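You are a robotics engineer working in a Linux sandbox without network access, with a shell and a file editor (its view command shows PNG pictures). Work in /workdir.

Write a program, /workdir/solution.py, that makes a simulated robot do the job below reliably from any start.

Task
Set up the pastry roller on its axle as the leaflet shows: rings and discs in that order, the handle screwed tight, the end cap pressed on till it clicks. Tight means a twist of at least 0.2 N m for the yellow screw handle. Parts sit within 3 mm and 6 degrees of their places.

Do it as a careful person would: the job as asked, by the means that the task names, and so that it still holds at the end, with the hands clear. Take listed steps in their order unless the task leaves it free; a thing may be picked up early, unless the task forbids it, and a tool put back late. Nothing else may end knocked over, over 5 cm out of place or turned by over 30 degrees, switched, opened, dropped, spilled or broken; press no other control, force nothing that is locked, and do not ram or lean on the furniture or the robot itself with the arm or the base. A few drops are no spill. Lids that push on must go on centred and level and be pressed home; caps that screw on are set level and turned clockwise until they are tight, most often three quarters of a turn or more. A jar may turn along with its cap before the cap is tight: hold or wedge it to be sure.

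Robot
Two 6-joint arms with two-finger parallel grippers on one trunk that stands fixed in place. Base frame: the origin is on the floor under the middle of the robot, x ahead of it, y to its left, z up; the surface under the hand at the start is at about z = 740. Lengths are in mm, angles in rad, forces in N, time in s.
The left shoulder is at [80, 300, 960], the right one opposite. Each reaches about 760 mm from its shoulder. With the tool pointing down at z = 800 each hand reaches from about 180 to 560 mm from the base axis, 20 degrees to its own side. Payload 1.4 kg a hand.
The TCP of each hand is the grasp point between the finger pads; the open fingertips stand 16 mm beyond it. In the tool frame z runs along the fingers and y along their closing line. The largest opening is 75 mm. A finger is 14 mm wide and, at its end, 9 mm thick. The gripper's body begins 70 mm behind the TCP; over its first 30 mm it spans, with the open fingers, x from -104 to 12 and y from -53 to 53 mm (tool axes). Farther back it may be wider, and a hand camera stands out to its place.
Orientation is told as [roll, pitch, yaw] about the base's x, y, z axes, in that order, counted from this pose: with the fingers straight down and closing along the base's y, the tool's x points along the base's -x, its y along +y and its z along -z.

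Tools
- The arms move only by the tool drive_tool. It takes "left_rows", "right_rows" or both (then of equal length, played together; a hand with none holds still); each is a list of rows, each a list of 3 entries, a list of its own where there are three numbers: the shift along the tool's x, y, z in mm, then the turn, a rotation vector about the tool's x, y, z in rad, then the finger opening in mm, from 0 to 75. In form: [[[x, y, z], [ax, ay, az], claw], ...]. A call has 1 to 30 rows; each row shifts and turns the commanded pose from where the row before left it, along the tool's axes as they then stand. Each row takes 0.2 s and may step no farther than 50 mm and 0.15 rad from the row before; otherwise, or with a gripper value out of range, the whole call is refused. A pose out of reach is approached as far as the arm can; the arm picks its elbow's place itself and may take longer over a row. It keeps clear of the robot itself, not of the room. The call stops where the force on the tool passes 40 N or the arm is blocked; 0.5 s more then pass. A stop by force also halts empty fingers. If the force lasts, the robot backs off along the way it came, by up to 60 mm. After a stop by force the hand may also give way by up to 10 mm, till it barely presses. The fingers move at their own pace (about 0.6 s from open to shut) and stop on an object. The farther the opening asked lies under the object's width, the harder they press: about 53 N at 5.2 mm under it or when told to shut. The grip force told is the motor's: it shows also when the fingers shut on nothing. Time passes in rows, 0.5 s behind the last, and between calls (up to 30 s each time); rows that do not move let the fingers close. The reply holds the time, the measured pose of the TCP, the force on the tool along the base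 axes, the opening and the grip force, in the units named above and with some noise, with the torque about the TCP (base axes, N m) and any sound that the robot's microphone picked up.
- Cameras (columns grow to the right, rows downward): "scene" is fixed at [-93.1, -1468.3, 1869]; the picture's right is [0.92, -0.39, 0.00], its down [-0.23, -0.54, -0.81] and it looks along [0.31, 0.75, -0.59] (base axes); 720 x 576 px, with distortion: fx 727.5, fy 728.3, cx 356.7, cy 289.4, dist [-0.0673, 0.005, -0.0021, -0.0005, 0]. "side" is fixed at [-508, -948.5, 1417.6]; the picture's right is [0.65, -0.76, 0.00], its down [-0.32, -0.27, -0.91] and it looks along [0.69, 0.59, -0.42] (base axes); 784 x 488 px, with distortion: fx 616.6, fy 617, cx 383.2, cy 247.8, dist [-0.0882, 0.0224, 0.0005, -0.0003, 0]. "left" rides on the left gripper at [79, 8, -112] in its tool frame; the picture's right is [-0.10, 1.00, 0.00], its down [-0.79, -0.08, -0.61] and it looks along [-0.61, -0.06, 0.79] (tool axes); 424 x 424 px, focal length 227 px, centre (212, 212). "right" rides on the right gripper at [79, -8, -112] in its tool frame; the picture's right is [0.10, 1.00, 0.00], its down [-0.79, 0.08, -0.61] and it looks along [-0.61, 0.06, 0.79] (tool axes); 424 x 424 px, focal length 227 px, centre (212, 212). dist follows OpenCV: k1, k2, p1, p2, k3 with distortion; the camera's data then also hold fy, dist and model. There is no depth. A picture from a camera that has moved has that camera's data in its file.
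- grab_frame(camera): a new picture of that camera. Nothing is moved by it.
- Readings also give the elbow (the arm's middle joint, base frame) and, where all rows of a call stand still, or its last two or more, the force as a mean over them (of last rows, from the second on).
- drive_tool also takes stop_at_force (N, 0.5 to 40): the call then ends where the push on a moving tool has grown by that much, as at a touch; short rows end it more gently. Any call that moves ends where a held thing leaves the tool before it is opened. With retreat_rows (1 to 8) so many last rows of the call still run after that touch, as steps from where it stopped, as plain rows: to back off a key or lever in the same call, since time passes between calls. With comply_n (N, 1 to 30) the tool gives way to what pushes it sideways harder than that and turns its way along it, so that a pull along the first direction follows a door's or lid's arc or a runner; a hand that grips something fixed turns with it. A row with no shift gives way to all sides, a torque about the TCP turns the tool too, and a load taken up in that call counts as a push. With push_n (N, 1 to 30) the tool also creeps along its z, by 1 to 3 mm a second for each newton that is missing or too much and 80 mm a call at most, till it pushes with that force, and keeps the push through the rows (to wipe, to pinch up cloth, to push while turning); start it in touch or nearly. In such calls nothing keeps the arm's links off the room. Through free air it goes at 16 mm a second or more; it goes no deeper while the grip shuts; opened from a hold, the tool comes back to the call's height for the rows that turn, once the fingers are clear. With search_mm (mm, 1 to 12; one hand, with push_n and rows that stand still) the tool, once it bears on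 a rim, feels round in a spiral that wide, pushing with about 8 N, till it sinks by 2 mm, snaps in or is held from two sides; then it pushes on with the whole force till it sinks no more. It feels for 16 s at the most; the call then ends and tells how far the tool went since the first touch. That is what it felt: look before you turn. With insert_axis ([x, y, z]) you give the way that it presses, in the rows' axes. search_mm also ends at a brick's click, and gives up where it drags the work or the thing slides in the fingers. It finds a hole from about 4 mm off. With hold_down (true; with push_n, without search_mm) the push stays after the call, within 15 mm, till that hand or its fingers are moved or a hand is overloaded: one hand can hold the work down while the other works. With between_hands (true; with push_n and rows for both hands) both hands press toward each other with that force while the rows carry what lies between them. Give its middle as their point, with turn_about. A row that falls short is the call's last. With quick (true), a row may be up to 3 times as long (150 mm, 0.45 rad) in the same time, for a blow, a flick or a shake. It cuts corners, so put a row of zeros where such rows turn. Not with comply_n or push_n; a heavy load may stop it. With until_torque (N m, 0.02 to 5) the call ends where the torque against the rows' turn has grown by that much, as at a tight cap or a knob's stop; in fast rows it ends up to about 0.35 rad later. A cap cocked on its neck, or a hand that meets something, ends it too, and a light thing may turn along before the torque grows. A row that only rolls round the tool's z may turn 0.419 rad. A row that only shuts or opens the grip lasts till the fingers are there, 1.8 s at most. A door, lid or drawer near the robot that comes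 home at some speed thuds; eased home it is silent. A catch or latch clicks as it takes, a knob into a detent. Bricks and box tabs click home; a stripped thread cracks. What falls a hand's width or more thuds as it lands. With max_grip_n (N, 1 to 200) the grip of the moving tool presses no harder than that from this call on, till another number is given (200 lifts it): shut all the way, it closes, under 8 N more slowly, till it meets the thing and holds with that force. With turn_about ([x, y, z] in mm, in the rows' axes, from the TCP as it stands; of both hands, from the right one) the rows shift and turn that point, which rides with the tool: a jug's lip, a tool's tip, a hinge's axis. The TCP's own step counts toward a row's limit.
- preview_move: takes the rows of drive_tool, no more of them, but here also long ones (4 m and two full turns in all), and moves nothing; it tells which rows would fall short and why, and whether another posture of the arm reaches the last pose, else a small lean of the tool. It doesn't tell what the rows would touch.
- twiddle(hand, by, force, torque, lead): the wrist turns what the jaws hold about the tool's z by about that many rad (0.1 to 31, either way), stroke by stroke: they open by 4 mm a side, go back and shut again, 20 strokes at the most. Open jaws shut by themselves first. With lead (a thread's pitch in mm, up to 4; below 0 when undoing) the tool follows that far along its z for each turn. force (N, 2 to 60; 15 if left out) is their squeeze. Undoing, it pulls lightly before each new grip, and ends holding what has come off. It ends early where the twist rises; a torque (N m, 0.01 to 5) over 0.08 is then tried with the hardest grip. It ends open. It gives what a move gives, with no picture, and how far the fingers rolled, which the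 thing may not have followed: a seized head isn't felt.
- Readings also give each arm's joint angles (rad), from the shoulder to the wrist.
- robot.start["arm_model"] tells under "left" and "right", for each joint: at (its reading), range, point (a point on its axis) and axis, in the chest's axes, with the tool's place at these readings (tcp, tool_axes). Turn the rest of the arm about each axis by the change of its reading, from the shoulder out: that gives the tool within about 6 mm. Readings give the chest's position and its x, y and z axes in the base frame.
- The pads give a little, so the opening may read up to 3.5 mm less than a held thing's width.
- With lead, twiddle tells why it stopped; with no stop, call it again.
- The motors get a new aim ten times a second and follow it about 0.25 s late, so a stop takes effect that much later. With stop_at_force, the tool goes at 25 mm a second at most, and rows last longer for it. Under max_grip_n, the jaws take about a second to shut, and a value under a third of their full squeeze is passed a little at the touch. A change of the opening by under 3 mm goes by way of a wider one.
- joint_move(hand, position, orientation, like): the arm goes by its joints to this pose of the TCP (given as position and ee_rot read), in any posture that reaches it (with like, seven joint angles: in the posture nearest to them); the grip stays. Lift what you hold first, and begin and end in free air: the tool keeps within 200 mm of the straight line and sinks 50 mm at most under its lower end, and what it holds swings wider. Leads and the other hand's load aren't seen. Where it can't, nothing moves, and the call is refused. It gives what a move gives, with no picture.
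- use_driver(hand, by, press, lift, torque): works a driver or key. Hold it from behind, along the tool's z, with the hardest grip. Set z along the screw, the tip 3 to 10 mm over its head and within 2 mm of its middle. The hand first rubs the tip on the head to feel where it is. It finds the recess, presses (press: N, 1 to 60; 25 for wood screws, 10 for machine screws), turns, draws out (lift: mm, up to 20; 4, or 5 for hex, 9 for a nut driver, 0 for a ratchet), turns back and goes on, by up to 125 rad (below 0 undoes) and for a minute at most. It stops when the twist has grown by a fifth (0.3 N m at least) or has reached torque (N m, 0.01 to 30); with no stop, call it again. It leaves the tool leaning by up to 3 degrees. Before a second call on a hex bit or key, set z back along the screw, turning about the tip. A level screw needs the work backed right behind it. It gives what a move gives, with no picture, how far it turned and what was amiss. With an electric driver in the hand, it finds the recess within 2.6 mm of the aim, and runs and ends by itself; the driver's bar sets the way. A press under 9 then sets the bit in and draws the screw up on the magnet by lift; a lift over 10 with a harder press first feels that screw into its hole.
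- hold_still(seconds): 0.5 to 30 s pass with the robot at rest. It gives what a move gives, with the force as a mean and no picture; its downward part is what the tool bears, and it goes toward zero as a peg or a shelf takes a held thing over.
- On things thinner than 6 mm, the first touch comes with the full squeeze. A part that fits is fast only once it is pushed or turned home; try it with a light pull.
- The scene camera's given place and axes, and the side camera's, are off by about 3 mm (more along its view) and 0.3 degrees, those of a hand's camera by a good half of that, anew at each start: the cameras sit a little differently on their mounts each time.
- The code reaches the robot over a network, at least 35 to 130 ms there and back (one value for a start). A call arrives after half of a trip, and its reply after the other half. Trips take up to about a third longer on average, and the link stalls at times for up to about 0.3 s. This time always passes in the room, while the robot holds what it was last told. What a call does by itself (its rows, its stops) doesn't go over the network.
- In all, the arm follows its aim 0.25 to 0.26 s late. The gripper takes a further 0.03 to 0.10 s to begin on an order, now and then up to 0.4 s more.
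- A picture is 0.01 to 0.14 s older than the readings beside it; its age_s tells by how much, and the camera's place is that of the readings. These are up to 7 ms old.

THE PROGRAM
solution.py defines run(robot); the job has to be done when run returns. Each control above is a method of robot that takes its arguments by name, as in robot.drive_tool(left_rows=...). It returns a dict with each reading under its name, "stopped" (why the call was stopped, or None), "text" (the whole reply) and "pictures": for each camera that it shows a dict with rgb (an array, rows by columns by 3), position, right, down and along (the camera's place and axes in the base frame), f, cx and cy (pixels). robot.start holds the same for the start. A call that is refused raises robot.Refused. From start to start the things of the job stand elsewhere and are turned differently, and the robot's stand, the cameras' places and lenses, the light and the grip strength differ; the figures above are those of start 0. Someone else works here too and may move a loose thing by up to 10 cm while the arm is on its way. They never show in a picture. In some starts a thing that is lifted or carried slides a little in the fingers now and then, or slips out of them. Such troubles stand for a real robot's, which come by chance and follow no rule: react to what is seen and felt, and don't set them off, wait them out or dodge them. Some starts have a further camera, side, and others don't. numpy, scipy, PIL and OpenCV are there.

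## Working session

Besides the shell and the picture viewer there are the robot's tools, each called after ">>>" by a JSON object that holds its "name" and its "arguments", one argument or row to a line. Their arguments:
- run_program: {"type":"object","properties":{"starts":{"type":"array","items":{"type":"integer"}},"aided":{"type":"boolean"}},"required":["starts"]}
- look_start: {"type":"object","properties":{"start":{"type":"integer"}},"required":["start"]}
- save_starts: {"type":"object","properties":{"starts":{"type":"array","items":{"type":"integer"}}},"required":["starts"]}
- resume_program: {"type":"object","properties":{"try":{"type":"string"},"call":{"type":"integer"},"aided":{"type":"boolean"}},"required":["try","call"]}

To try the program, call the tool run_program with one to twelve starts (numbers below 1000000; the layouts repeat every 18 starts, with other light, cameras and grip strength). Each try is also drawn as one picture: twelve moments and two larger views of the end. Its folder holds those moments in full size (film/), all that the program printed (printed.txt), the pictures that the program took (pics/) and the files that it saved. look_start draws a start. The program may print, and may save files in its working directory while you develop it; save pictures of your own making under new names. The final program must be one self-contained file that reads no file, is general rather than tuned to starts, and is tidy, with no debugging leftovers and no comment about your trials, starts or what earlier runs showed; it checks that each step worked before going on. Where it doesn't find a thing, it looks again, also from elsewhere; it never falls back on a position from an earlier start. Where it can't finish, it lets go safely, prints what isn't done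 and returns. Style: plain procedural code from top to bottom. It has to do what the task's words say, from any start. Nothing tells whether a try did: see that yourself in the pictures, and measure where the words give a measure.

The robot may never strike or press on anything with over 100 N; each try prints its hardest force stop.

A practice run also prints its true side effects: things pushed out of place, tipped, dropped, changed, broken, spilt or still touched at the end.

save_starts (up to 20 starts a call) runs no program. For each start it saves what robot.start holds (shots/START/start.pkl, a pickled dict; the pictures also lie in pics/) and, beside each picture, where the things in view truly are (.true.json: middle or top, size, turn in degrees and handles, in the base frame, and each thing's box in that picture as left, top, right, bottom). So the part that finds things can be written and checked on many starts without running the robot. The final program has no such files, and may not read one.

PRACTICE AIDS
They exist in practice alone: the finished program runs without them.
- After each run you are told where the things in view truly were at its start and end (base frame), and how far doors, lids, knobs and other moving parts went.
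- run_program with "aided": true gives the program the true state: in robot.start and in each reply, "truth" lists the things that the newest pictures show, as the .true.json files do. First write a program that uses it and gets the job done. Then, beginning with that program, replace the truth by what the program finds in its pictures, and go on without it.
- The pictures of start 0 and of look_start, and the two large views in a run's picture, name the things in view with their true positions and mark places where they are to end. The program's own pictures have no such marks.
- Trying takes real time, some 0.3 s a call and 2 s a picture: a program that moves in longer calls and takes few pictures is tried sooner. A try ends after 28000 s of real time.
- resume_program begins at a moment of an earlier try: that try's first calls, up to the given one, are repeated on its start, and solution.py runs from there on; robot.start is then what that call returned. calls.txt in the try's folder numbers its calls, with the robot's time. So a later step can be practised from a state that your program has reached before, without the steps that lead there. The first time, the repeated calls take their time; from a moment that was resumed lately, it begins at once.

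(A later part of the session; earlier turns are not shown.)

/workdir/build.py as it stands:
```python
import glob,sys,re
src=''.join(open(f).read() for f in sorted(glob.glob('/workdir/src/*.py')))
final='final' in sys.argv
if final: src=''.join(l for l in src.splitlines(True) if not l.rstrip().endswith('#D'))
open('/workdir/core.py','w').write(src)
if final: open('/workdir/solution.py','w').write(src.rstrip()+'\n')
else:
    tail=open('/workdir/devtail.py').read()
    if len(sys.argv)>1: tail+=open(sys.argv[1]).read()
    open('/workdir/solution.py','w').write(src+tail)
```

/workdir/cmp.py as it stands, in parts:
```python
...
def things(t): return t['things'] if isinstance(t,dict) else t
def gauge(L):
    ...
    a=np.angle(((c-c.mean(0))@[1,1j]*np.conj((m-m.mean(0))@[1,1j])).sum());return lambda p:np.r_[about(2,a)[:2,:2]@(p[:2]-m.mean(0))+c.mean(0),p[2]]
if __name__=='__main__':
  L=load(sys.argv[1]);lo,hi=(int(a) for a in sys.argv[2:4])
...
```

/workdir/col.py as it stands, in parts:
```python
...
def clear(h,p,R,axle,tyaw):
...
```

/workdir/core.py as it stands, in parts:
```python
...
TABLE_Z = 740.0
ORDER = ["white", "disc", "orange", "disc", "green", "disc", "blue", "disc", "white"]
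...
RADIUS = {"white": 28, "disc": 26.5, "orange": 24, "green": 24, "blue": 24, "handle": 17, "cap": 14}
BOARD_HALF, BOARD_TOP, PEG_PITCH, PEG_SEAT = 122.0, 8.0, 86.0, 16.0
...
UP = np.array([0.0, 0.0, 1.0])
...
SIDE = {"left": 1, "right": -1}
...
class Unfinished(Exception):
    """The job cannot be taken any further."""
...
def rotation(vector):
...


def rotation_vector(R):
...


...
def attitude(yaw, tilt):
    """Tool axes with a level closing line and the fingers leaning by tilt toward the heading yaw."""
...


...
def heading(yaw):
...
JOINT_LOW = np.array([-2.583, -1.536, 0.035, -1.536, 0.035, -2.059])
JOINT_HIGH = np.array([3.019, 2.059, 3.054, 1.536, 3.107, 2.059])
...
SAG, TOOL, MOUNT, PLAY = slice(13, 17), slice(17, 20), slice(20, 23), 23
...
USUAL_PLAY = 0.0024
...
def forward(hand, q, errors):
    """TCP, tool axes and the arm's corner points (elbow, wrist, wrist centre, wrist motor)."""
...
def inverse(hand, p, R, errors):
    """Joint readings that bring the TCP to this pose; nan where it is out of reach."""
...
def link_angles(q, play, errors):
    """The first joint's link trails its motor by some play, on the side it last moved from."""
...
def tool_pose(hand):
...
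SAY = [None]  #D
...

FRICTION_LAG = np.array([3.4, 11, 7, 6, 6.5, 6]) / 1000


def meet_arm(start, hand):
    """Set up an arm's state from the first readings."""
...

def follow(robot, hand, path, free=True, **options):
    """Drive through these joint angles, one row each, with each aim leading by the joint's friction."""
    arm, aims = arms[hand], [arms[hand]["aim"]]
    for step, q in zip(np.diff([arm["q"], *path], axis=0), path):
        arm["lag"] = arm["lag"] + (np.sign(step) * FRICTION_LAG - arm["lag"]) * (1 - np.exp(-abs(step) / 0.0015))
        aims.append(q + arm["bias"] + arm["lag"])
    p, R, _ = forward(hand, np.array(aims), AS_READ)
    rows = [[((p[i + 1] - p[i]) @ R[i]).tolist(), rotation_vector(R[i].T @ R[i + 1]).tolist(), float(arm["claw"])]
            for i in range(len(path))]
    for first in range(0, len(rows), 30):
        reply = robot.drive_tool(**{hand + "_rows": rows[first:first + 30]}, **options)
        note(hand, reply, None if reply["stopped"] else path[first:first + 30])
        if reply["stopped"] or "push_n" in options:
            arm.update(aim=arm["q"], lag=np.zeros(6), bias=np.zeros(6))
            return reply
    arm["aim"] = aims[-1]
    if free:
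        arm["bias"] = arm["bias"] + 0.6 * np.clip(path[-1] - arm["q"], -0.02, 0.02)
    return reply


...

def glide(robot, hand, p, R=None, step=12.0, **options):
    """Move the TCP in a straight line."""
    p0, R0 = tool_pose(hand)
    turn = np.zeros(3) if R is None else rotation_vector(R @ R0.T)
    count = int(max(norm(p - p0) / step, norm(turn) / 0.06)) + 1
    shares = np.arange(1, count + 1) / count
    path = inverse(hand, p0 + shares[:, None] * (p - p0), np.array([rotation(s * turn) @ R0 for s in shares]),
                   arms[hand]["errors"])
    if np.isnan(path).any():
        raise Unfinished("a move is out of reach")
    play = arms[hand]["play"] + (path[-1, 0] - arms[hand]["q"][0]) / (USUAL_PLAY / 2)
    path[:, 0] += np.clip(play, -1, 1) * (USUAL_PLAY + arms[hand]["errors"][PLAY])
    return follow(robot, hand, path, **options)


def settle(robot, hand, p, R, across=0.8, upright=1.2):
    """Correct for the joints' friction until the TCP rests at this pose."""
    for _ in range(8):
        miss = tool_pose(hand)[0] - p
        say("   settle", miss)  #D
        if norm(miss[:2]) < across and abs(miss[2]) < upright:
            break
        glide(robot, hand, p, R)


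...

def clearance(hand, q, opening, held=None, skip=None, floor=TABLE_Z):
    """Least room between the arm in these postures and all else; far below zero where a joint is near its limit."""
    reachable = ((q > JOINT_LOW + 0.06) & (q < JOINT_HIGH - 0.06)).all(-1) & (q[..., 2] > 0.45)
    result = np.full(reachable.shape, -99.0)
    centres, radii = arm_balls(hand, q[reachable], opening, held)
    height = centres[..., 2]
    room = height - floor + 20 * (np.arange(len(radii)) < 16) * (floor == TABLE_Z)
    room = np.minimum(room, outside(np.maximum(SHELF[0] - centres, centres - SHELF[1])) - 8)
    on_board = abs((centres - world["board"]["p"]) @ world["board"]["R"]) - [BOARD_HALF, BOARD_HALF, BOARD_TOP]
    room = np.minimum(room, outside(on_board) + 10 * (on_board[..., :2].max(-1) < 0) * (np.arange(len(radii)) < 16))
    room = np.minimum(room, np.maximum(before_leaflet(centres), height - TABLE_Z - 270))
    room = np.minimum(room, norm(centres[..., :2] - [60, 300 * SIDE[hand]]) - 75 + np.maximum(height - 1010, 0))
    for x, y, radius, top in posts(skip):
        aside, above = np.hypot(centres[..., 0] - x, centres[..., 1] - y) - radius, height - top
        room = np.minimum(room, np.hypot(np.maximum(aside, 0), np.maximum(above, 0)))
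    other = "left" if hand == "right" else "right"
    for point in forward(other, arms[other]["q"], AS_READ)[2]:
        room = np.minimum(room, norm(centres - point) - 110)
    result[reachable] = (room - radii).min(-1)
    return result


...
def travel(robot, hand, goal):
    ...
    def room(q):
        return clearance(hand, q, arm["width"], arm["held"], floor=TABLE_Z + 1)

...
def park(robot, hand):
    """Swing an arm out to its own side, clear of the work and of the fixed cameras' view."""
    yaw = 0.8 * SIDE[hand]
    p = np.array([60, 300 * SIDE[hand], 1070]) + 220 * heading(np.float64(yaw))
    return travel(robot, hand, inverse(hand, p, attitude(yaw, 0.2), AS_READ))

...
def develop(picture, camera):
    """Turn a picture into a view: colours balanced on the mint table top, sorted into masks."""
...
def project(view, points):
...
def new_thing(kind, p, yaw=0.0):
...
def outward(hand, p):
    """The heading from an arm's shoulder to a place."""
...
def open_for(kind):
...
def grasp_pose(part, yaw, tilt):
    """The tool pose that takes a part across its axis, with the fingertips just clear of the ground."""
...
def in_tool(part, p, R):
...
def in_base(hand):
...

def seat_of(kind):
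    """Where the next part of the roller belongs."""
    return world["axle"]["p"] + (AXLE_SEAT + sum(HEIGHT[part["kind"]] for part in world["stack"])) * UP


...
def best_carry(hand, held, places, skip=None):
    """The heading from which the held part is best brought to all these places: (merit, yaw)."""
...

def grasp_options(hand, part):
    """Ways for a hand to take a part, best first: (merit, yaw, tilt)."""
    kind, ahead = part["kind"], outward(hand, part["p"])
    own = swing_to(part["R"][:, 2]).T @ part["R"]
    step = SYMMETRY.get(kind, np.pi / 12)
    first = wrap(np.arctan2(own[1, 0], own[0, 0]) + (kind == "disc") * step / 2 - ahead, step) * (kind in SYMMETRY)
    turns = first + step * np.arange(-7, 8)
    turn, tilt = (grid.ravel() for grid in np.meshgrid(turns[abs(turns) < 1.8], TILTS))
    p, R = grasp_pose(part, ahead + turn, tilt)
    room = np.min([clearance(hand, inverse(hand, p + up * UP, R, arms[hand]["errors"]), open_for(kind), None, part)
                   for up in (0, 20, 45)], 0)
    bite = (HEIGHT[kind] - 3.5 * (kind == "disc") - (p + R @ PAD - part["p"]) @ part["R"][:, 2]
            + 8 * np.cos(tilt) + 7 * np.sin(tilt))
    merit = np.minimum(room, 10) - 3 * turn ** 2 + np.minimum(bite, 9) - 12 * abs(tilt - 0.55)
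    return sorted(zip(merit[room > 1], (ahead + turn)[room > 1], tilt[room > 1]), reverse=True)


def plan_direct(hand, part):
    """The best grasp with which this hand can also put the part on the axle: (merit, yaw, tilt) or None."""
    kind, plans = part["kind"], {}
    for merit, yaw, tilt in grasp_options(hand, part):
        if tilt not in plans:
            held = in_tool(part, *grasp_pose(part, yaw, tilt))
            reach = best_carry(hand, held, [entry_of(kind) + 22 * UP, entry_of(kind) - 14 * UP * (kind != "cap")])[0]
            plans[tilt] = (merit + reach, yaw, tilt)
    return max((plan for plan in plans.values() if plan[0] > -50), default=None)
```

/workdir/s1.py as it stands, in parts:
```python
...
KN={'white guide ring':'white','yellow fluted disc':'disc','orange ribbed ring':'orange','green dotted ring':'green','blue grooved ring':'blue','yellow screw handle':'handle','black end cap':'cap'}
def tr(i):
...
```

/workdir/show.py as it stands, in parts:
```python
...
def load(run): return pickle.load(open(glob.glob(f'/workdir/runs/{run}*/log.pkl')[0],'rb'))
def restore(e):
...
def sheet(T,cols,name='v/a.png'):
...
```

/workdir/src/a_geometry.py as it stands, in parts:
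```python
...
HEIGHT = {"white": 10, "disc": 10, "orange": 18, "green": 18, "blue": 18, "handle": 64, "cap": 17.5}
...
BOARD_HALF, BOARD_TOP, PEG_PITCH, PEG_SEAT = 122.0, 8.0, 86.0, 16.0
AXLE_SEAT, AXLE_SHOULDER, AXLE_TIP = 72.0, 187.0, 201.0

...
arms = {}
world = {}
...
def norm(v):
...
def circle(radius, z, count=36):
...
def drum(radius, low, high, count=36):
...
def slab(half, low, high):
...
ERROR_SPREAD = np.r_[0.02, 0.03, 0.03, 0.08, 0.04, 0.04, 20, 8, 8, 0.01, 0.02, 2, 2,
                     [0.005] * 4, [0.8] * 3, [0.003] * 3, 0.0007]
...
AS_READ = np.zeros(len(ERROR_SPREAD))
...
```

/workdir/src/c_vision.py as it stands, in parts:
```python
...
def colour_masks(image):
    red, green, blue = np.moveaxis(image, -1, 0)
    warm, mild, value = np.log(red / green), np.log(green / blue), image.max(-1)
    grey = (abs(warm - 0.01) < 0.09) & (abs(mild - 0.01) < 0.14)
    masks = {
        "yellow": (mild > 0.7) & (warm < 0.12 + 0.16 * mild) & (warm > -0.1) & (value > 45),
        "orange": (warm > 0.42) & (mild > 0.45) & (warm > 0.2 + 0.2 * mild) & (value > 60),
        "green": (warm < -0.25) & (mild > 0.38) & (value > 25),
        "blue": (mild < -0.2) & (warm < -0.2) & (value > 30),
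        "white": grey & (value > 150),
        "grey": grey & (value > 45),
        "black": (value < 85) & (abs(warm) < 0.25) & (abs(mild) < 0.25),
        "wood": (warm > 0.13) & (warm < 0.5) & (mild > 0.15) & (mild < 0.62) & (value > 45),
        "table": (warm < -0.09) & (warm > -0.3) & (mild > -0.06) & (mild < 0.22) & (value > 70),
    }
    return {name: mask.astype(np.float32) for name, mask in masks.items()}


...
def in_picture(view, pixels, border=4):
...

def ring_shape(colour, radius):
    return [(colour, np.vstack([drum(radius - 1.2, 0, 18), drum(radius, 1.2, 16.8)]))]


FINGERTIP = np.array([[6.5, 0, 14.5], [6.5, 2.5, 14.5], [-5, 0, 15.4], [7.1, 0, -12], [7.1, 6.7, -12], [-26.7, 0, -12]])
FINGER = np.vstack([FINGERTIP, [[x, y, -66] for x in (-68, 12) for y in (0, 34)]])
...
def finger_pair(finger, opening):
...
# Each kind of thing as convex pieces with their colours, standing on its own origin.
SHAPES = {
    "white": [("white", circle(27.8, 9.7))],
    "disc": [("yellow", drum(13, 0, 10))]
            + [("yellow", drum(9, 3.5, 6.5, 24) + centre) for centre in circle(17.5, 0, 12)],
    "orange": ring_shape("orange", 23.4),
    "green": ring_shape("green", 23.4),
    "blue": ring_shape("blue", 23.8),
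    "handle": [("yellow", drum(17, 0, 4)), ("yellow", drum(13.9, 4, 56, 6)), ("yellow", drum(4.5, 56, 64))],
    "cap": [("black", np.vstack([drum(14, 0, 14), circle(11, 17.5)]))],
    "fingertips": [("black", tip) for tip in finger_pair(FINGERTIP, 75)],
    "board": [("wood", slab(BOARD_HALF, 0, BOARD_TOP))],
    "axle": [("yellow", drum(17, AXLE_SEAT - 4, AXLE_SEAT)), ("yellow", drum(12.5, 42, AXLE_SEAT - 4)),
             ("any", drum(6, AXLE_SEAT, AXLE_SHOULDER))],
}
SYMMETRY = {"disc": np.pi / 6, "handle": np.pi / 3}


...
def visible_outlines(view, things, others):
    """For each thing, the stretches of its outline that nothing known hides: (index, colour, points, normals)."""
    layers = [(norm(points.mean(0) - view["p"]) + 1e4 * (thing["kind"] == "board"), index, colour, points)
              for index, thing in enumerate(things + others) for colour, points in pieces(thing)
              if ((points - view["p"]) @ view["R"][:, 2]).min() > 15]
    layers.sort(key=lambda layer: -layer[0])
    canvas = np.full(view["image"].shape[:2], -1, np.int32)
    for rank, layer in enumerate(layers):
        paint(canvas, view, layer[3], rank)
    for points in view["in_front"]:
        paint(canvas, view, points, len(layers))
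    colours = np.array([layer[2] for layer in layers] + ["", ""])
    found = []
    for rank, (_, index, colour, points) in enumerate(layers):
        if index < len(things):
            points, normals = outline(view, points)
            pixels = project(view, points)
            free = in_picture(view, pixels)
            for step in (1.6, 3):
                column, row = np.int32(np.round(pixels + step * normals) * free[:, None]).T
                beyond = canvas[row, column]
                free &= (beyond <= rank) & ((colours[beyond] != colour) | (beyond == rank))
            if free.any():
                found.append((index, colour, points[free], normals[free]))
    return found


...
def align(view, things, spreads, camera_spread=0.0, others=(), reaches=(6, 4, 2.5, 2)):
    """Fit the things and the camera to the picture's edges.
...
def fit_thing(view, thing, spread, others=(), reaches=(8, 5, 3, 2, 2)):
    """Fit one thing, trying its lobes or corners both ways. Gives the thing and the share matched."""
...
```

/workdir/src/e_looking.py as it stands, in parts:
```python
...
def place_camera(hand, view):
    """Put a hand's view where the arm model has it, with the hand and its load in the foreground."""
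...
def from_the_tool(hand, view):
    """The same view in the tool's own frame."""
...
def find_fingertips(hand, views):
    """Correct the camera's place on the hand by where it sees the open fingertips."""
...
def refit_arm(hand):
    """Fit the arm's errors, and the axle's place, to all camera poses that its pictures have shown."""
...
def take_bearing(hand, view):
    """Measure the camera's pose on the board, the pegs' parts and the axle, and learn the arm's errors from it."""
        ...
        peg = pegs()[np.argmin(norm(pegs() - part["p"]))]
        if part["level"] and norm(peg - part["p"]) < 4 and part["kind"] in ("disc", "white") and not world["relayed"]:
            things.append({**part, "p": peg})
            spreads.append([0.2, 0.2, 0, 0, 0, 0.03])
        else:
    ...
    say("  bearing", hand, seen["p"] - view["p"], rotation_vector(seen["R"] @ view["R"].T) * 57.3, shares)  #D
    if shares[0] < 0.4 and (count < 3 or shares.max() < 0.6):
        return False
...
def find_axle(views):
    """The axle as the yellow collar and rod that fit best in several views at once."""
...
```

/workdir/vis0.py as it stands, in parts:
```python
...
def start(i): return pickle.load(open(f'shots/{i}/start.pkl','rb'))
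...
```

```bash
cd /workdir; python3 - <<'E'
s=open('src/a_geometry.py').read()
s=s.replace('AXLE_SEAT, AXLE_SHOULDER, AXLE_TIP = 72.0, 187.0, 201.0','AXLE_SEAT, AXLE_SHOULDER, AXLE_TIP = 74.0, 186.0, 201.0')
open('src/a_geometry.py','w').write(s)
s=open('src/c_vision.py').read()
a=s.index('def ring_shape');b=s.index('FINGERTIP =')
s=s[:a]+'''def ring_shape(colour, face, radius, bevel):
    return [(colour, np.vstack([drum(face, 0, 18), drum(radius, bevel, 18 - bevel)]))]


'''+s[b:]
a=s.index('SHAPES = {');b=s.index('SYMMETRY =')
s=s[:a]+'''SHAPES = {
    "white": [("white", circle(28.2, 9.7))],
    "disc": [("yellow", drum(13, 0, 10))]
            + [("yellow", drum(9.5, 4.1, 6.5, 24) + centre) for centre in circle(16.75, 0, 12)],
    "orange": ring_shape("orange", 20.6, 23.2, 1.5),
    "green": ring_shape("green", 21.2, 23.5, 2.3),
    "blue": ring_shape("blue", 21.3, 23.8, 1.5),
    "handle": [("yellow", drum(16.2, 0, 5.5)), ("yellow", drum(13.5, 5.5, 56, 6)), ("yellow", drum(4.2, 56, 64))],
    "cap": [("black", np.vstack([drum(13.6, 0, 13), circle(10, 15.7)]))],
    "shaded white": [("any", drum(27.8, 0.4, 9.6)), ("any", circle(27.8, 9.7)), ("any", circle(7, 10))],
    "fingertips": [("black", tip) for tip in finger_pair(FINGERTIP, 75)],
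    "board": [("wood", slab(121.75, 7, 7))],
    "axle": [("yellow", drum(16.6, 69.6, AXLE_SEAT)), ("yellow", drum(12.9, 45, 69.6)),
             ("any", drum(5.9, AXLE_SEAT, 185)), ("any", drum(3.5, 185, AXLE_TIP))],
}
'''+s[b:]
s=s.replace('"white": grey & (value > 150)','"white": grey & (value > 125)')
s=s.replace('''            free = in_picture(view, pixels)
            for step in (1.6, 3):
                column, row = np.int32(np.round(pixels + step * normals) * free[:, None]).T
                beyond = canvas[row, column]
                free &= (beyond <= rank) & ((colours[beyond] != colour) | (beyond == rank))
''','''            free = in_picture(view, pixels)
            for step in (1.6, 3):
                column, row = np.int32(np.round(pixels + step * normals) * free[:, None]).T
                beyond = canvas[row, column]
                free &= (beyond <= rank) & ((colours[beyond] != colour) | (beyond == rank) | (colour == "any"))
''')
open('src/c_vision.py','w').write(s)
s=open('src/e_looking.py').read()
s=s.replace('shares[0] < 0.4 and','shares[0] < 0.25 and')
open('src/e_looking.py','w').write(s)
E
python3 build.py; cat > replay.py <<'E'
from cmp import *
def replay(L,upto=999,skip=()):
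    own=None;V=[]
    for e in L['log']:
        h=e['cam']
        if h!='right' or e['n']>upto: continue
        v=restore(e)
        if own is None: own=dict(errors=AS_READ,sightings=[],camera=arms[h]['told']);axle=None
        arms[h].update(own);world.pop('axle',0)
        if axle: world['axle']=axle
        place_camera(h,v)
        if not V: find_fingertips(h,[v])
        if e['n'] not in skip: take_bearing(h,v)
        V.append(v)
        if len(V)==4: world['axle']=find_axle([place_camera(h,w) for w in V]);find_fingertips(h,V);refit_arm(h)
        own={k:arms[h][k] for k in own};axle=world.get('axle');yield e,v
if __name__=='__main__':
    L=load('006');h='right'
    for e,v in replay(L,125,(45,47,49,54,57,61,63,66,76,78,80,85,88,92,95,97,99,105,107,109,116,119,123,125)):
        if e['n']==26: SAY[0]=sys.stdout;refit_arm(h);SAY[0]=None;print(arms[h]['errors']/ERROR_SPREAD)
        if arms[h]['held'] and e['n'] not in(57,61,63,88,92):
            G=gauge(L);hd=arms[h]['held'];T=things(e['truth']);out=[];A=[x['centre'] for x in things(L['truth']) if 'axle' in x['name']][0]
            f,sh=fit_thing(from_the_tool(h,v),{**hd,'kind':hd['kind'].replace('white','shaded white')},[1.5,.7,1.5,.01,.05,.01],reaches=(4,3,2,2));f['kind']=hd['kind']
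            for x in(hd,f):
                arms[h]['held']=x;b=in_base(h);C=b['p']+b['R'][:,2]*HEIGHT[b['kind']]/2
                t=min((x for x in T if KN.get(x['name'])==b['kind']),key=lambda x:norm(G(C)-x['centre']));out.append(G(C)-t['centre'])
            _,(ax,),(s2,),_=align(v,[world['axle']],[[2,2,0,0,0,0]])
            print(e['n'],hd['kind'],*out,'%.2f'%sh,'pitch %.1f'%np.degrees(np.arcsin(f['R'][0,2])),'axle',(G(world['axle']['p'])-A)[:2],(G(ax['p'])-A)[:2],'%.2f'%s2)
E
python3 replay.py
```

```text
  refit 12 [ 0.5 -0.5  0.6 -0.6 -0.7  0.7  0.8 -0.8] rms 1.41
[-0.6 -0.3  0.  -1.3 -0.2 -1.2 -1.1 -0.1 -0.  -0.1 -0.2 -0.7 -0.7  1.   0.3 -0.2 -0.8 -0.5  0.3 -1.4  0.6  0.1 -0.1  0.3]
47 white [-1.4 -0.1  0.6] [0.4 1.6 0.2] 0.92 pitch -28.9 axle [0.6 0.1] [0.6 0.1] 0.00
49 white [-1.4 -0.4  1.1] [-0.   0.8  1.1] 0.87 pitch -29.5 axle [0.6 0.1] [0.6 0.1] 0.00
51 white [-2.4 -0.7  0.3] [-0.4 -1.   0.3] 0.83 pitch -29.6 axle [ 0.4 -0. ] [ 0.3 -0.5] 0.89
54 white [-2.1 -0.1  1.1] [-0.1 -0.4  1. ] 0.82 pitch -29.5 axle [ 0.4 -0. ] [ 0.9 -0.2] 0.93
78 disc [-0.7 -0.5 -0.4] [-1.2 -0.3 -2.2] 0.57 pitch -34.4 axle [0.4 0.1] [0.4 0.1] 0.00
80 disc [ 0.1 -0.4  1.5] [-0.1  0.3  1.2] 0.55 pitch -30.4 axle [0.4 0.1] [0.4 0.1] 0.00
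82 disc [-0.9 -0.2  0.8] [ 0.6 -0.1 -0.2] 0.56 pitch -30.4 axle [0.3 0. ] [ 0.6 -0.3] 0.89
85 disc [-1.6 -0.7  0.1] [-0.1 -0.6 -0.8] 0.59 pitch -30.1 axle [0.3 0. ] [ 0.3 -0.3] 0.95
107 orange [ 0.3 -0.2 -0. ] [ 0.7 -1.8 -1.1] 0.50 pitch -29.9 axle [0.3 0. ] [0.3 0. ] 0.00
109 orange [ 1.3 -0.1  0.3] [ 1.1 -0.9 -0.1] 0.54 pitch -31.3 axle [0.3 0. ] [0.3 0. ] 0.00
111 orange [-0.6  0.8 -0.3] [-0.3 -0.1 -1.2] 0.49 pitch -32.2 axle [ 0.2 -0. ] [0.2 0.2] 0.86
116 orange [-1.3  0.9  0. ] [-0.8 -0.1 -1. ] 0.53 pitch -31.9 axle [ 0.2 -0. ] [ 0.4 -0. ] 0.90
119 orange [-0.4  0.9 -0.5] [ 0.7 -0.5 -1.6] 0.56 pitch -30.7 axle [ 0.2 -0. ] [0.8 0. ] 0.90
123 orange [-1.1  0.6 -0.3] [-0.4 -0.5 -1.2] 0.49 pitch -31.2 axle [ 0.2 -0. ] [ 1.3 -0.6] 0.85
125 orange [-0.3  0.1 -0.6] [ 0.5 -1.1 -1.4] 0.49 pitch -30.6 axle [ 0.2 -0. ] [ 1.  -0.8] 0.83
```

```bash
cd /workdir; cat > t11.py <<'E'
from core import *
import pickle
def jac(h,q):
    p,R,_=forward(h,q+np.vstack([np.zeros(6),1e-5*np.eye(6)]),AS_READ)
    return np.c_[(p[1:]-p[0])/1000,rotation_vector(R[1:]@R[0].T)]/1e-5
for run in('004_start0','004_start8','004_start15','005_start2'):
    L=pickle.load(open(f'runs/{run}/log.pkl','rb'));X=[];Y=[];h='right'
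    for d in L:
        if d['tag']!='go' or h not in d['cmd']: continue
        q=np.delete(d[h+'_joint angles'],2);a=inverse(h,*d['cmd'][h],AS_READ)
        if np.isnan(a).any() or abs(a-q).max()>.05: continue
        X.append(a-q);Y.append(jac(h,q)@np.r_[d[h+'_wrist_force'],d[h+'_ft_torque']])
    X,Y=np.array(X),np.array(Y);print(run,len(X),'lag sd',X.std(0)*1000,'mean',X.mean(0)*1000,'tau sd',Y.std(0),'K',np.array([np.polyfit(X[:,j],Y[:,j],1)[0] for j in range(6)]),'corr',np.array([np.corrcoef(X[:,j],Y[:,j])[0,1] for j in range(6)]))
# blocked case of run 006
from show import *
L=load('006');e=[e for e in L['log'] if e['n']==57][0];restore(e);a=arms['right']
print((a['aim']-a['q'])*1000,jac('right',a['q'])@np.r_[a['force'],a['torque']],a['lag']*1000,a['bias']*1000)
e=[e for e in L['log'] if e['n']==88][0];restore(e);a=arms['right']
print((a['aim']-a['q'])*1000,jac('right',a['q'])@np.r_[a['force'],a['torque']],a['lag']*1000,a['bias']*1000)
E
python3 t11.py
```

```text
004_start0 44 lag sd [ 4.26  9.12 10.46  7.03  7.01  8.69] mean [ 3.1   4.56 -4.47  3.13  1.58  3.23] tau sd [0.2  0.27 0.55 0.35 0.11 0.05] K [-19.64   3.9  -45.17   6.29   2.73  -2.55] corr [-0.43  0.13 -0.86  0.13  0.18 -0.43]
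004_start8 57 lag sd [4.13 9.11 8.8  8.54 5.31 4.84] mean [-3.83  5.76 -6.15  5.08 -0.1   1.57] tau sd [0.19 0.32 0.56 0.4  0.09 0.06] K [ -7.75  13.25 -47.56  23.75  -0.12  -4.35] corr [-0.17  0.38 -0.75  0.51 -0.01 -0.38]
004_start15 58 lag sd [ 7.6  10.41 12.89  8.57  6.96  7.  ] mean [-6.07  2.39  0.36 -0.53 -0.81 -4.22] tau sd [0.18 0.27 0.47 0.35 0.08 0.05] K [ -3.8    5.63 -14.16   1.81   1.57  -1.76] corr [-0.16  0.21 -0.39  0.04  0.14 -0.23]
005_start2 42 lag sd [ 3.76 13.46  5.66  6.38  6.25  5.22] mean [-1.76 -3.32 -0.95 -3.66 -2.55 -2.26] tau sd [0.26 0.35 0.55 0.42 0.09 0.05] K [-30.85  -9.79  -4.49  -5.89   6.09  -6.17] corr [-0.44 -0.38 -0.05 -0.09  0.44 -0.69]
[-4.1  21.16 29.65 -3.5  -6.39 -0.22] [ 0.13 -2.12 -1.78 -0.22 -0.04  0.03] [-3.34 11.    7.   -6.   -4.92 -1.31] [ 1.28  3.71 -3.72 -3.14 -0.41  2.48]
[-1.52 23.75 25.3  -0.35  2.5   5.7 ] [ 0.42 -2.56 -2.47 -0.56 -0.18  0.03] [-2.49 11.    7.   -6.    4.55  5.  ] [ 0.42 -0.28  1.33 -6.74 -2.31 -1.62]
```

```bash
cd /workdir; python3 - <<'E'
s=open('src/b_motion.py').read()
s=s.replace('''FRICTION_LAG = np.array([3.4, 11, 7, 6, 6.5, 6]) / 1000
''','''FRICTION_LAG = np.array([3.4, 11, 7, 6, 6.5, 6]) / 1000
STIFFNESS = np.array([80, 90, 80, 40, 12, 12]) * 1000.0
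''')
s=s.replace('''def follow(robot, hand, path, free=True, **options):
    """Drive through these joint angles, one row each, with each aim leading by the joint's friction."""
''','''def follow(robot, hand, path, push=None, **options):
    """Drive through these joint angles, one row each, with each aim leading by the joint's friction.

    With push the hand is in touch with something, and the aims also lead by what presses it down so hard.
    """
''')
s=s.replace('''        aims.append(q + arm["bias"] + arm["lag"])
''','''        heights = forward(hand, q + 0.001 * np.eye(7, 6), AS_READ)[0][:, 2] * 1000
        aims.append(q + arm["bias"] + arm["lag"] - (push or 0) * (heights[:6] - heights[6]) / STIFFNESS)
''')
s=s.replace('    if free:\n','    if push is None:\n')
s=s.replace('''def glide(robot, hand, p, R=None, step=12.0, **options):
    """Move the TCP in a straight line."""
    p0, R0 = tool_pose(hand)
    turn = np.zeros(3) if R is None else rotation_vector(R @ R0.T)
    count = int(max(norm(p - p0) / step, norm(turn) / 0.06)) + 1
    shares = np.arange(1, count + 1) / count
    path = inverse(hand, p0 + shares[:, None] * (p - p0), np.array([rotation(s * turn) @ R0 for s in shares]),
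                   arms[hand]["errors"])
    if np.isnan(path).any():
        raise Unfinished("a move is out of reach")
    play = arms[hand]["play"] + (path[-1, 0] - arms[hand]["q"][0]) / (USUAL_PLAY / 2)
    path[:, 0] += np.clip(play, -1, 1) * (USUAL_PLAY + arms[hand]["errors"][PLAY])
    return follow(robot, hand, path, **options)
''','''def trace(robot, hand, places, axes, **options):
    """Move the TCP through these poses, one row each."""
    arm = arms[hand]
    path = inverse(hand, places, axes, arm["errors"])
    if np.isnan(path).any():
        raise Unfinished("a move is out of the arm's reach")
    play, link = arm["play"], link_angles(arm["q"], arm["play"], arm["errors"])[0]
    for q in path:
        play, link = np.clip(play + (q[0] - link) / 0.0006, -1, 1), q[0]
        q[0] += play * (USUAL_PLAY + arm["errors"][PLAY])
    return follow(robot, hand, path, **options)


def glide(robot, hand, p, R, step=12.0, **options):
    """Move the TCP in a straight line."""
    p0, R0 = tool_pose(hand)
    turn = rotation_vector(R @ R0.T)
    count = int(max(norm(p - p0) / step, norm(turn) / 0.06)) + 1
    shares = np.arange(1, count + 1) / count
    axes = np.array([rotation(share * turn) @ R0 for share in shares])
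    return trace(robot, hand, p0 + shares[:, None] * (p - p0), axes, **options)
''')
s=s.replace('across=0.8, upright=1.2','across=1.0, upright=1.2')
s=s.replace('''    room = np.minimum(room, norm(centres[..., :2] - [60, 300 * SIDE[hand]]) - 75 + np.maximum(height - 1010, 0))
''','''    room = np.minimum(room, norm(centres[..., :2] - [60, 300 * SIDE[hand]]) - 60 + np.maximum(height - 1010, 0))
''')
s=s.replace('''    reachable = ((q > JOINT_LOW + 0.06) & (q < JOINT_HIGH - 0.06)).all(-1) & (q[..., 2] > 0.45)
''','''    reachable = ((q > JOINT_LOW + slack) & (q < JOINT_HIGH - slack)).all(-1) & (q[..., 2] > 0.4 + slack)
''')
s=s.replace('skip=None, floor=TABLE_Z):','skip=None, floor=TABLE_Z, slack=0.05):')
s=s.replace('''arm["held"], floor=TABLE_Z + 1)''','''arm["held"], floor=TABLE_Z + 1, slack=0.0)''')
s=s.replace('attitude(yaw, 0.2), AS_READ','attitude(yaw, 0.35), AS_READ')
open('src/b_motion.py','w').write(s)
s=open('src/f_handling.py').read()
s=s.replace('''def seat_of(kind):
    """Where the next part of the roller belongs."""
''','''def next_seat():
    """Where the next part of the roller belongs."""
''').replace('seat_of(kind)','next_seat()')
s+='''
def plan_relay(part):
    """How to bring a part to a place on the board from where it can go on the axle: (hand, yaw, tilt, place)."""
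    kind, board = part["kind"], world["board"]
    cells = np.array([[x, y, 0] for x in (-1, 1) for y in (-1, 1)]) * PEG_PITCH / 2 + BOARD_TOP * UP
    onward = []
    for place in pegs() if kind in ORDER else board["p"] + cells @ board["R"].T:
        if all(norm((other["p"] - place)[:2]) > RADIUS[kind] + RADIUS[other["kind"]] + 8
               for other in world["parts"] if other is not part):
            stand_in = new_thing(kind, place)
            plans = [plan_direct(hand, stand_in, part) for hand in SIDE]
            onward.append((max((plan[0] for plan in plans if plan), default=-99), place))
    best = (-50, None)
    for hand in SIDE:
        tried = set()
        for merit, yaw, tilt in grasp_options(hand, part):
            if tilt not in tried:
                tried.add(tilt)
                held = in_tool(part, *grasp_pose(part, yaw, tilt))
                for further, place in onward:
                    total = merit + further + best_carry(hand, held, [place, place + 30 * UP], part)[0]
                    total += 8 * bool(arms[hand]["sightings"])
                    if total > best[0]:
                        best = (total, (hand, yaw, tilt, place))
    return best[1]


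def plan(part):
    """The hand and grasp for a part and, where it cannot go straight on the axle, a place to set it down first."""
    direct = [(found[0] + 8 * bool(arms[hand]["sightings"]), hand, *found[1:])
              for hand in SIDE if (found := plan_direct(hand, part))]
    return (*max(direct)[1:], None) if direct else plan_relay(part)

'''
s=s.replace('def grasp_options(hand, part):','def grasp_options(hand, part, skip=None):')
s=s.replace('open_for(kind), None, part)','open_for(kind), None, skip or part)')
s=s.replace('def plan_direct(hand, part):','def plan_direct(hand, part, skip=None):').replace('''in grasp_options(hand, part):
        if tilt not in plans''','''in grasp_options(hand, part, skip):
        if tilt not in plans''')
open('src/f_handling.py','w').write(s)
E
python3 build.py; cat > t12.py <<'E'
from core import *
from s1 import tr,KN
import pickle,time,sys,json
AX={5:(486,-124),7:(544,-138),12:(474,4)}
def setup(i):
    s=pickle.load(open(f'shots/{i}/start.pkl','rb'));T=tr(i);world.clear();world.update(parts=[],stack=[])
    for h in SIDE: meet_arm(s,h);y=.8*SIDE[h];arms[h]['q']=inverse(h,np.array([60,300*SIDE[h],1070])+220*heading(np.float64(y)),attitude(y,.35),AS_READ)
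    arms['right']['sightings']=[1]*9
    world['board']=new_thing('board',[*T[3]['centre'][:2],740],np.radians(T[3]['yaw']))
    A=[x['centre'][:2] for f in('scene','side','right') for x in (json.load(open(f'shots/{i}/pics/000_{f}.true.json'))['things'] if f in s['pictures'] else []) if 'axle' in x['name']]
    a=A[0] if A else AX[i];world['axle']=new_thing('axle',[*a,740]);hd=heading(np.float64(0 if i in(0,4,6,9,10,16) else np.pi/4));world['leaflet']=(world['axle']['p']+298*hd,hd)
    for x in T[:11]:
        k=KN[x['name']];world['parts'].append({**new_thing(k,np.array(x['centre'])-UP*HEIGHT[k]/2,np.radians(x['yaw'])),'level':True})
if __name__=='__main__':
  for i in map(int,sys.argv[1:]) if sys.argv[1:] else range(18):
    setup(i);t=time.time();o=[]
    for k in ORDER+['handle','cap']:
        C=[(plan(p),p) for p in world['parts'] if p['kind']==k];C.sort(key=lambda c:(c[0] is None,c[0] is not None and c[0][3] is not None));pl,p=C[0]
        o.append(k[0].upper()+'!!%s'%p['p'][:2] if pl is None else k[0]+pl[0][0].upper()+'%d'%round(np.degrees(pl[2]))+('' if pl[3] is None else '*'))
        world['parts']=[x for x in world['parts'] if x is not p];world['stack'].append(new_thing(k,next_seat()))
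    print(i,*o,'%.0fs'%(time.time()-t),flush=True)
E
python3 t12.py
```

```text
0 wR35 dR30 oR30 dR30 gR30 dR30 bR40 dR30 wR30 hR30 cR30 2s
1 wR30 dR50 oL30 dR30 gR30 dR30 bL30 dR30 wR35 hR45 cL40 2s
2 wR30 dR30 O!![716. -43.] dR30 gR30 dR30 bR45 dR30 wR30 hR50 cR40 3s
3 wR30 dR30 oR20 dR30 gL45 dR35 bR30 dR30 wR35 hR45 cR30 2s
4 wR30 dR30 oR30 dR30 gL30 dR30 bL30 dR25 wR45 hR30 cR30 3s
5 wR30 dR30 O!![ 449. -141.] dR30 G!![672. -44.] dR30 bR30 dR30 wR30 hR35 cL30* 5s
6 wR30 dR30 oR30 dR30 gR30 dR30 bR20 dR30 wR30 hR30 cR35 2s
7 wR30 dR30 O!![710. -29.] dR30 G!![581. -67.] dR30 bR30 dR30 wR30 hL30* cR30 4s
8 wR30 dR30 oL35 dR30 gR35 dR40 bR30 dR30 wR45 hR40 cL40 2s
9 wR30 dR10 oR30 dR30 gR35 dR30 bR30 dR10 wR30 hR30 cR30 2s
10 wR30 dR30 oR30 dR30 gR30 dR30 bR30 dR30 wR30 hR30 cR30 2s
11 wR30 dR30 oR45 dR30 gR45 dR35 bR30 dR30 wR35 hR30 cR45 2s
12 wR30 dR45 oR40 dR30 gL30 dR40 bL30 dR30 wR50 hL45 cL30 2s
13 wR30 dR30 oR30 dR30 gR30 dR30 bR30 dR30 wR30 hR50 cR45 2sTraceback (most recent call last):
  File "/workdir/t12.py", line 16, in <module>
    setup(i);t=time.time();o=[]
    ~~~~~^^^
  File "/workdir/t12.py", line 11, in setup
    a=A[0] if A else AX[i];world['axle']=new_thing('axle',[*a,740]);hd=heading(np.float64(0 if i in(0,4,6,9,10,16) else np.pi/4));world['leaflet']=(world['axle']['p']+298*hd,hd)
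                     ~~^^^
KeyError: 14
```

```bash
cd /workdir; cat > t13.py <<'E'
from t12 import *
from show import sheet
T=[]
for i in(2,5,7,12):
    setup(i);s=pickle.load(open(f'shots/{i}/start.pkl','rb'))
    for cam in('scene','right'):
        v=develop(s['pictures'][cam],cam);u=project(v,world['axle']['p']+[40,60,20]);k=3 if cam=='scene' else 1.2
        if cam=='right': u=np.array([212,170])
        T.append(cv2.warpAffine(s['pictures'][cam]['rgb'][:,:,::-1],np.array([[k,0,260-k*u[0]],[0,k,210-k*u[1]]]),(520,420),flags=cv2.INTER_CUBIC))
sheet([T[0],T[2],T[4],T[1],T[3],T[5]],3)
E
python3 t13.py
```

```text
(no output)
```

View /workdir/v/a.png

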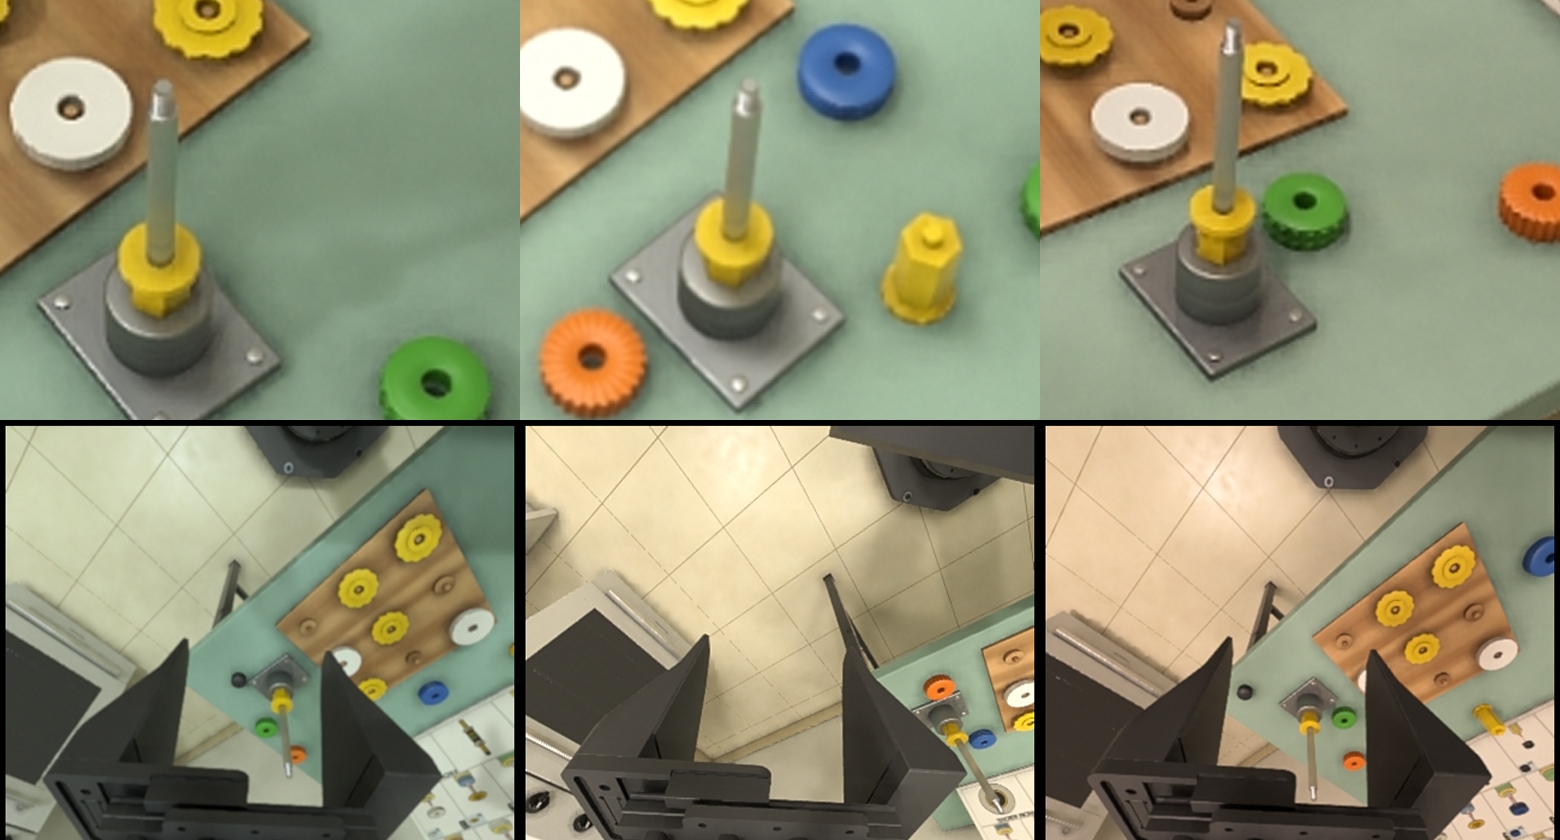

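```bash
cd /workdir; sed -i 's/^AX=.*/AX={5:(509,-102),7:(509,-102),12:(474,4),14:(474,-66),15:(438,-31),16:(388,-482),17:(438,-31)}/' t12.py; python3 t12.py 5 7 14 15 16 17; cat > t14.py <<'E'
from t12 import *
setup(2)
for t in (45,50,53,56,60):
  o=[]
  for z in(757,762,774):
    r=np.arange(600,760.);q=inverse('right',np.c_[60+r,-300+0*r,z+0*r],np.array([attitude(0.,np.radians(t))]*len(r)),AS_READ);k=np.where(q[:,2]>.42)[0][-1];o.append((r[k],q[k].round(2).tolist()[1:4]))
  print(t,o)
E
python3 t14.py
```

```text
5 wR30 dR30 oR30 dR30 gR45 dR30 bR30 dR30 wR30 hR35 cL50 2s
7 wR30 dR30 O!![710. -29.] dR30 G!![581. -67.] dR30 bR30 dR30 wR30 hL45 cR30 3s
14 wR30 dR45 oR35 dR30 gR25 dR30 bL30 dR30 wR30 hR30 cR45 2s
15 wR30 dR30 oL25 dR40 gR45 dR30 bL30 dR0* wR45 hR45 cR30 5s
16 wR30 dR30 oR25 dR30 gR10 dR30 bR30 dR30 wR30 hR30 cR30 1s
17 wR30 dR30 oL30 dR35 G!![217. 309.] dR30 bR35 dR0* wR40 hR30 cL30 6s
45 [(np.float64(672.0), [1.47, 0.46, 0.43]), (np.float64(672.0), [1.46, 0.46, 0.44]), (np.float64(672.0), [1.44, 0.45, 0.47])]
50 [(np.float64(689.0), [1.5, 0.45, 0.32]), (np.float64(689.0), [1.49, 0.45, 0.33]), (np.float64(689.0), [1.46, 0.46, 0.35])]
53 [(np.float64(699.0), [1.53, 0.42, 0.27]), (np.float64(699.0), [1.51, 0.43, 0.27]), (np.float64(699.0), [1.48, 0.44, 0.29])]
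56 [(np.float64(707.0), [1.53, 0.45, 0.18]), (np.float64(708.0), [1.53, 0.42, 0.21]), (np.float64(708.0), [1.5, 0.44, 0.22])]
60 [(np.float64(718.0), [1.56, 0.43, 0.1]), (np.float64(718.0), [1.55, 0.45, 0.1]), (np.float64(719.0), [1.53, 0.44, 0.13])]
```

```bash
cd /workdir; cat > t14.py <<'E'
from t12 import *
np.set_printoptions(precision=0)
for i,k,hs,tl in((7,'green',('right','left'),[20,30,35,40,45,50]),(17,'green',('left',),[-30,-20,-10,0,10])):
  setup(i);part=[p for p in world['parts'] if p['kind']==k][0];world['stack']=[new_thing('white',world['axle']['p']+74*UP),new_thing('disc',world['axle']['p']+112*UP)]
  for h in hs:
    print(i,h)
    for t in tl:
        turn=np.radians(np.arange(-105,106,15));p,R=grasp_pose(part,outward(h,part['p'])+turn,np.radians(t)+0*turn)
        print(t,np.min([clearance(h,inverse(h,p+up*UP,R,AS_READ),68,None,part) for up in(0,20,45)],0))
E
python3 t14.py
```

```text
7 right
20 [-99. -99. -99. -99. -99. -99. -99. -99. -99. -99. -99. -99. -99. -99. -99.]
30 [-99. -99. -99. -99. -18. -18. -16. -21. -18. -18. -18. -99. -99. -99. -99.]
35 [-99. -99. -99. -12. -18. -18. -22. -29. -26. -18. -18. -13. -99. -99. -99.]
40 [-99. -99. -99. -12. -18. -18. -21. -38. -26. -18. -18. -14. -99. -99. -99.]
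45 [-99. -99. -99. -12. -18. -18. -21. -33. -21. -18. -18. -14. -99. -99. -99.]
50 [-99. -99. -99. -12. -18. -18. -27. -28. -27. -20. -18. -13. -99. -99. -99.]
7 left
20 [-99. -99. -99. -99. -99. -99. -99. -99. -99. -99. -99. -99. -99. -99. -99.]
30 [-99. -99. -99. -99. -99. -99. -99. -99. -99. -99. -99. -99. -99. -99. -99.]
35 [-99. -99. -99. -99. -99. -99. -99. -99. -99. -99. -99. -99. -99. -99. -99.]
40 [-99. -99. -99. -99. -99.  -5.  -7. -12. -18. -18. -99. -99. -99. -99. -99.]
45 [-99. -99. -99. -99. -99.  -5.  -7. -12. -18. -22. -99. -99. -99. -99. -99.]
50 [-99. -99. -99. -99.  -5.  -6.  -7. -12. -18. -29. -27. -99. -99. -99. -99.]
17 left
-30 [-42. -17.  -7. -10. -12.  -2. -12. -12.  -2.   8.   3.  -2. -12. -25. -49.]
-20 [-40. -18. -10.  -1.   6.  10.   8.   8.  11.  10.   3.  -5. -14. -26. -45.]
-10 [-40. -19. -14.  -6.   3.   4.   4.   4.   4.   4.  -1. -10. -16. -25. -47.]
0 [-38. -20. -18. -13.  -8.  -8.  -8.  -8.  -8.  -8.  -9. -15. -19. -25. -47.]
10 [-33. -20. -22. -23. -23. -23. -23. -23. -23. -23. -23. -23. -21. -24. -36.]
```

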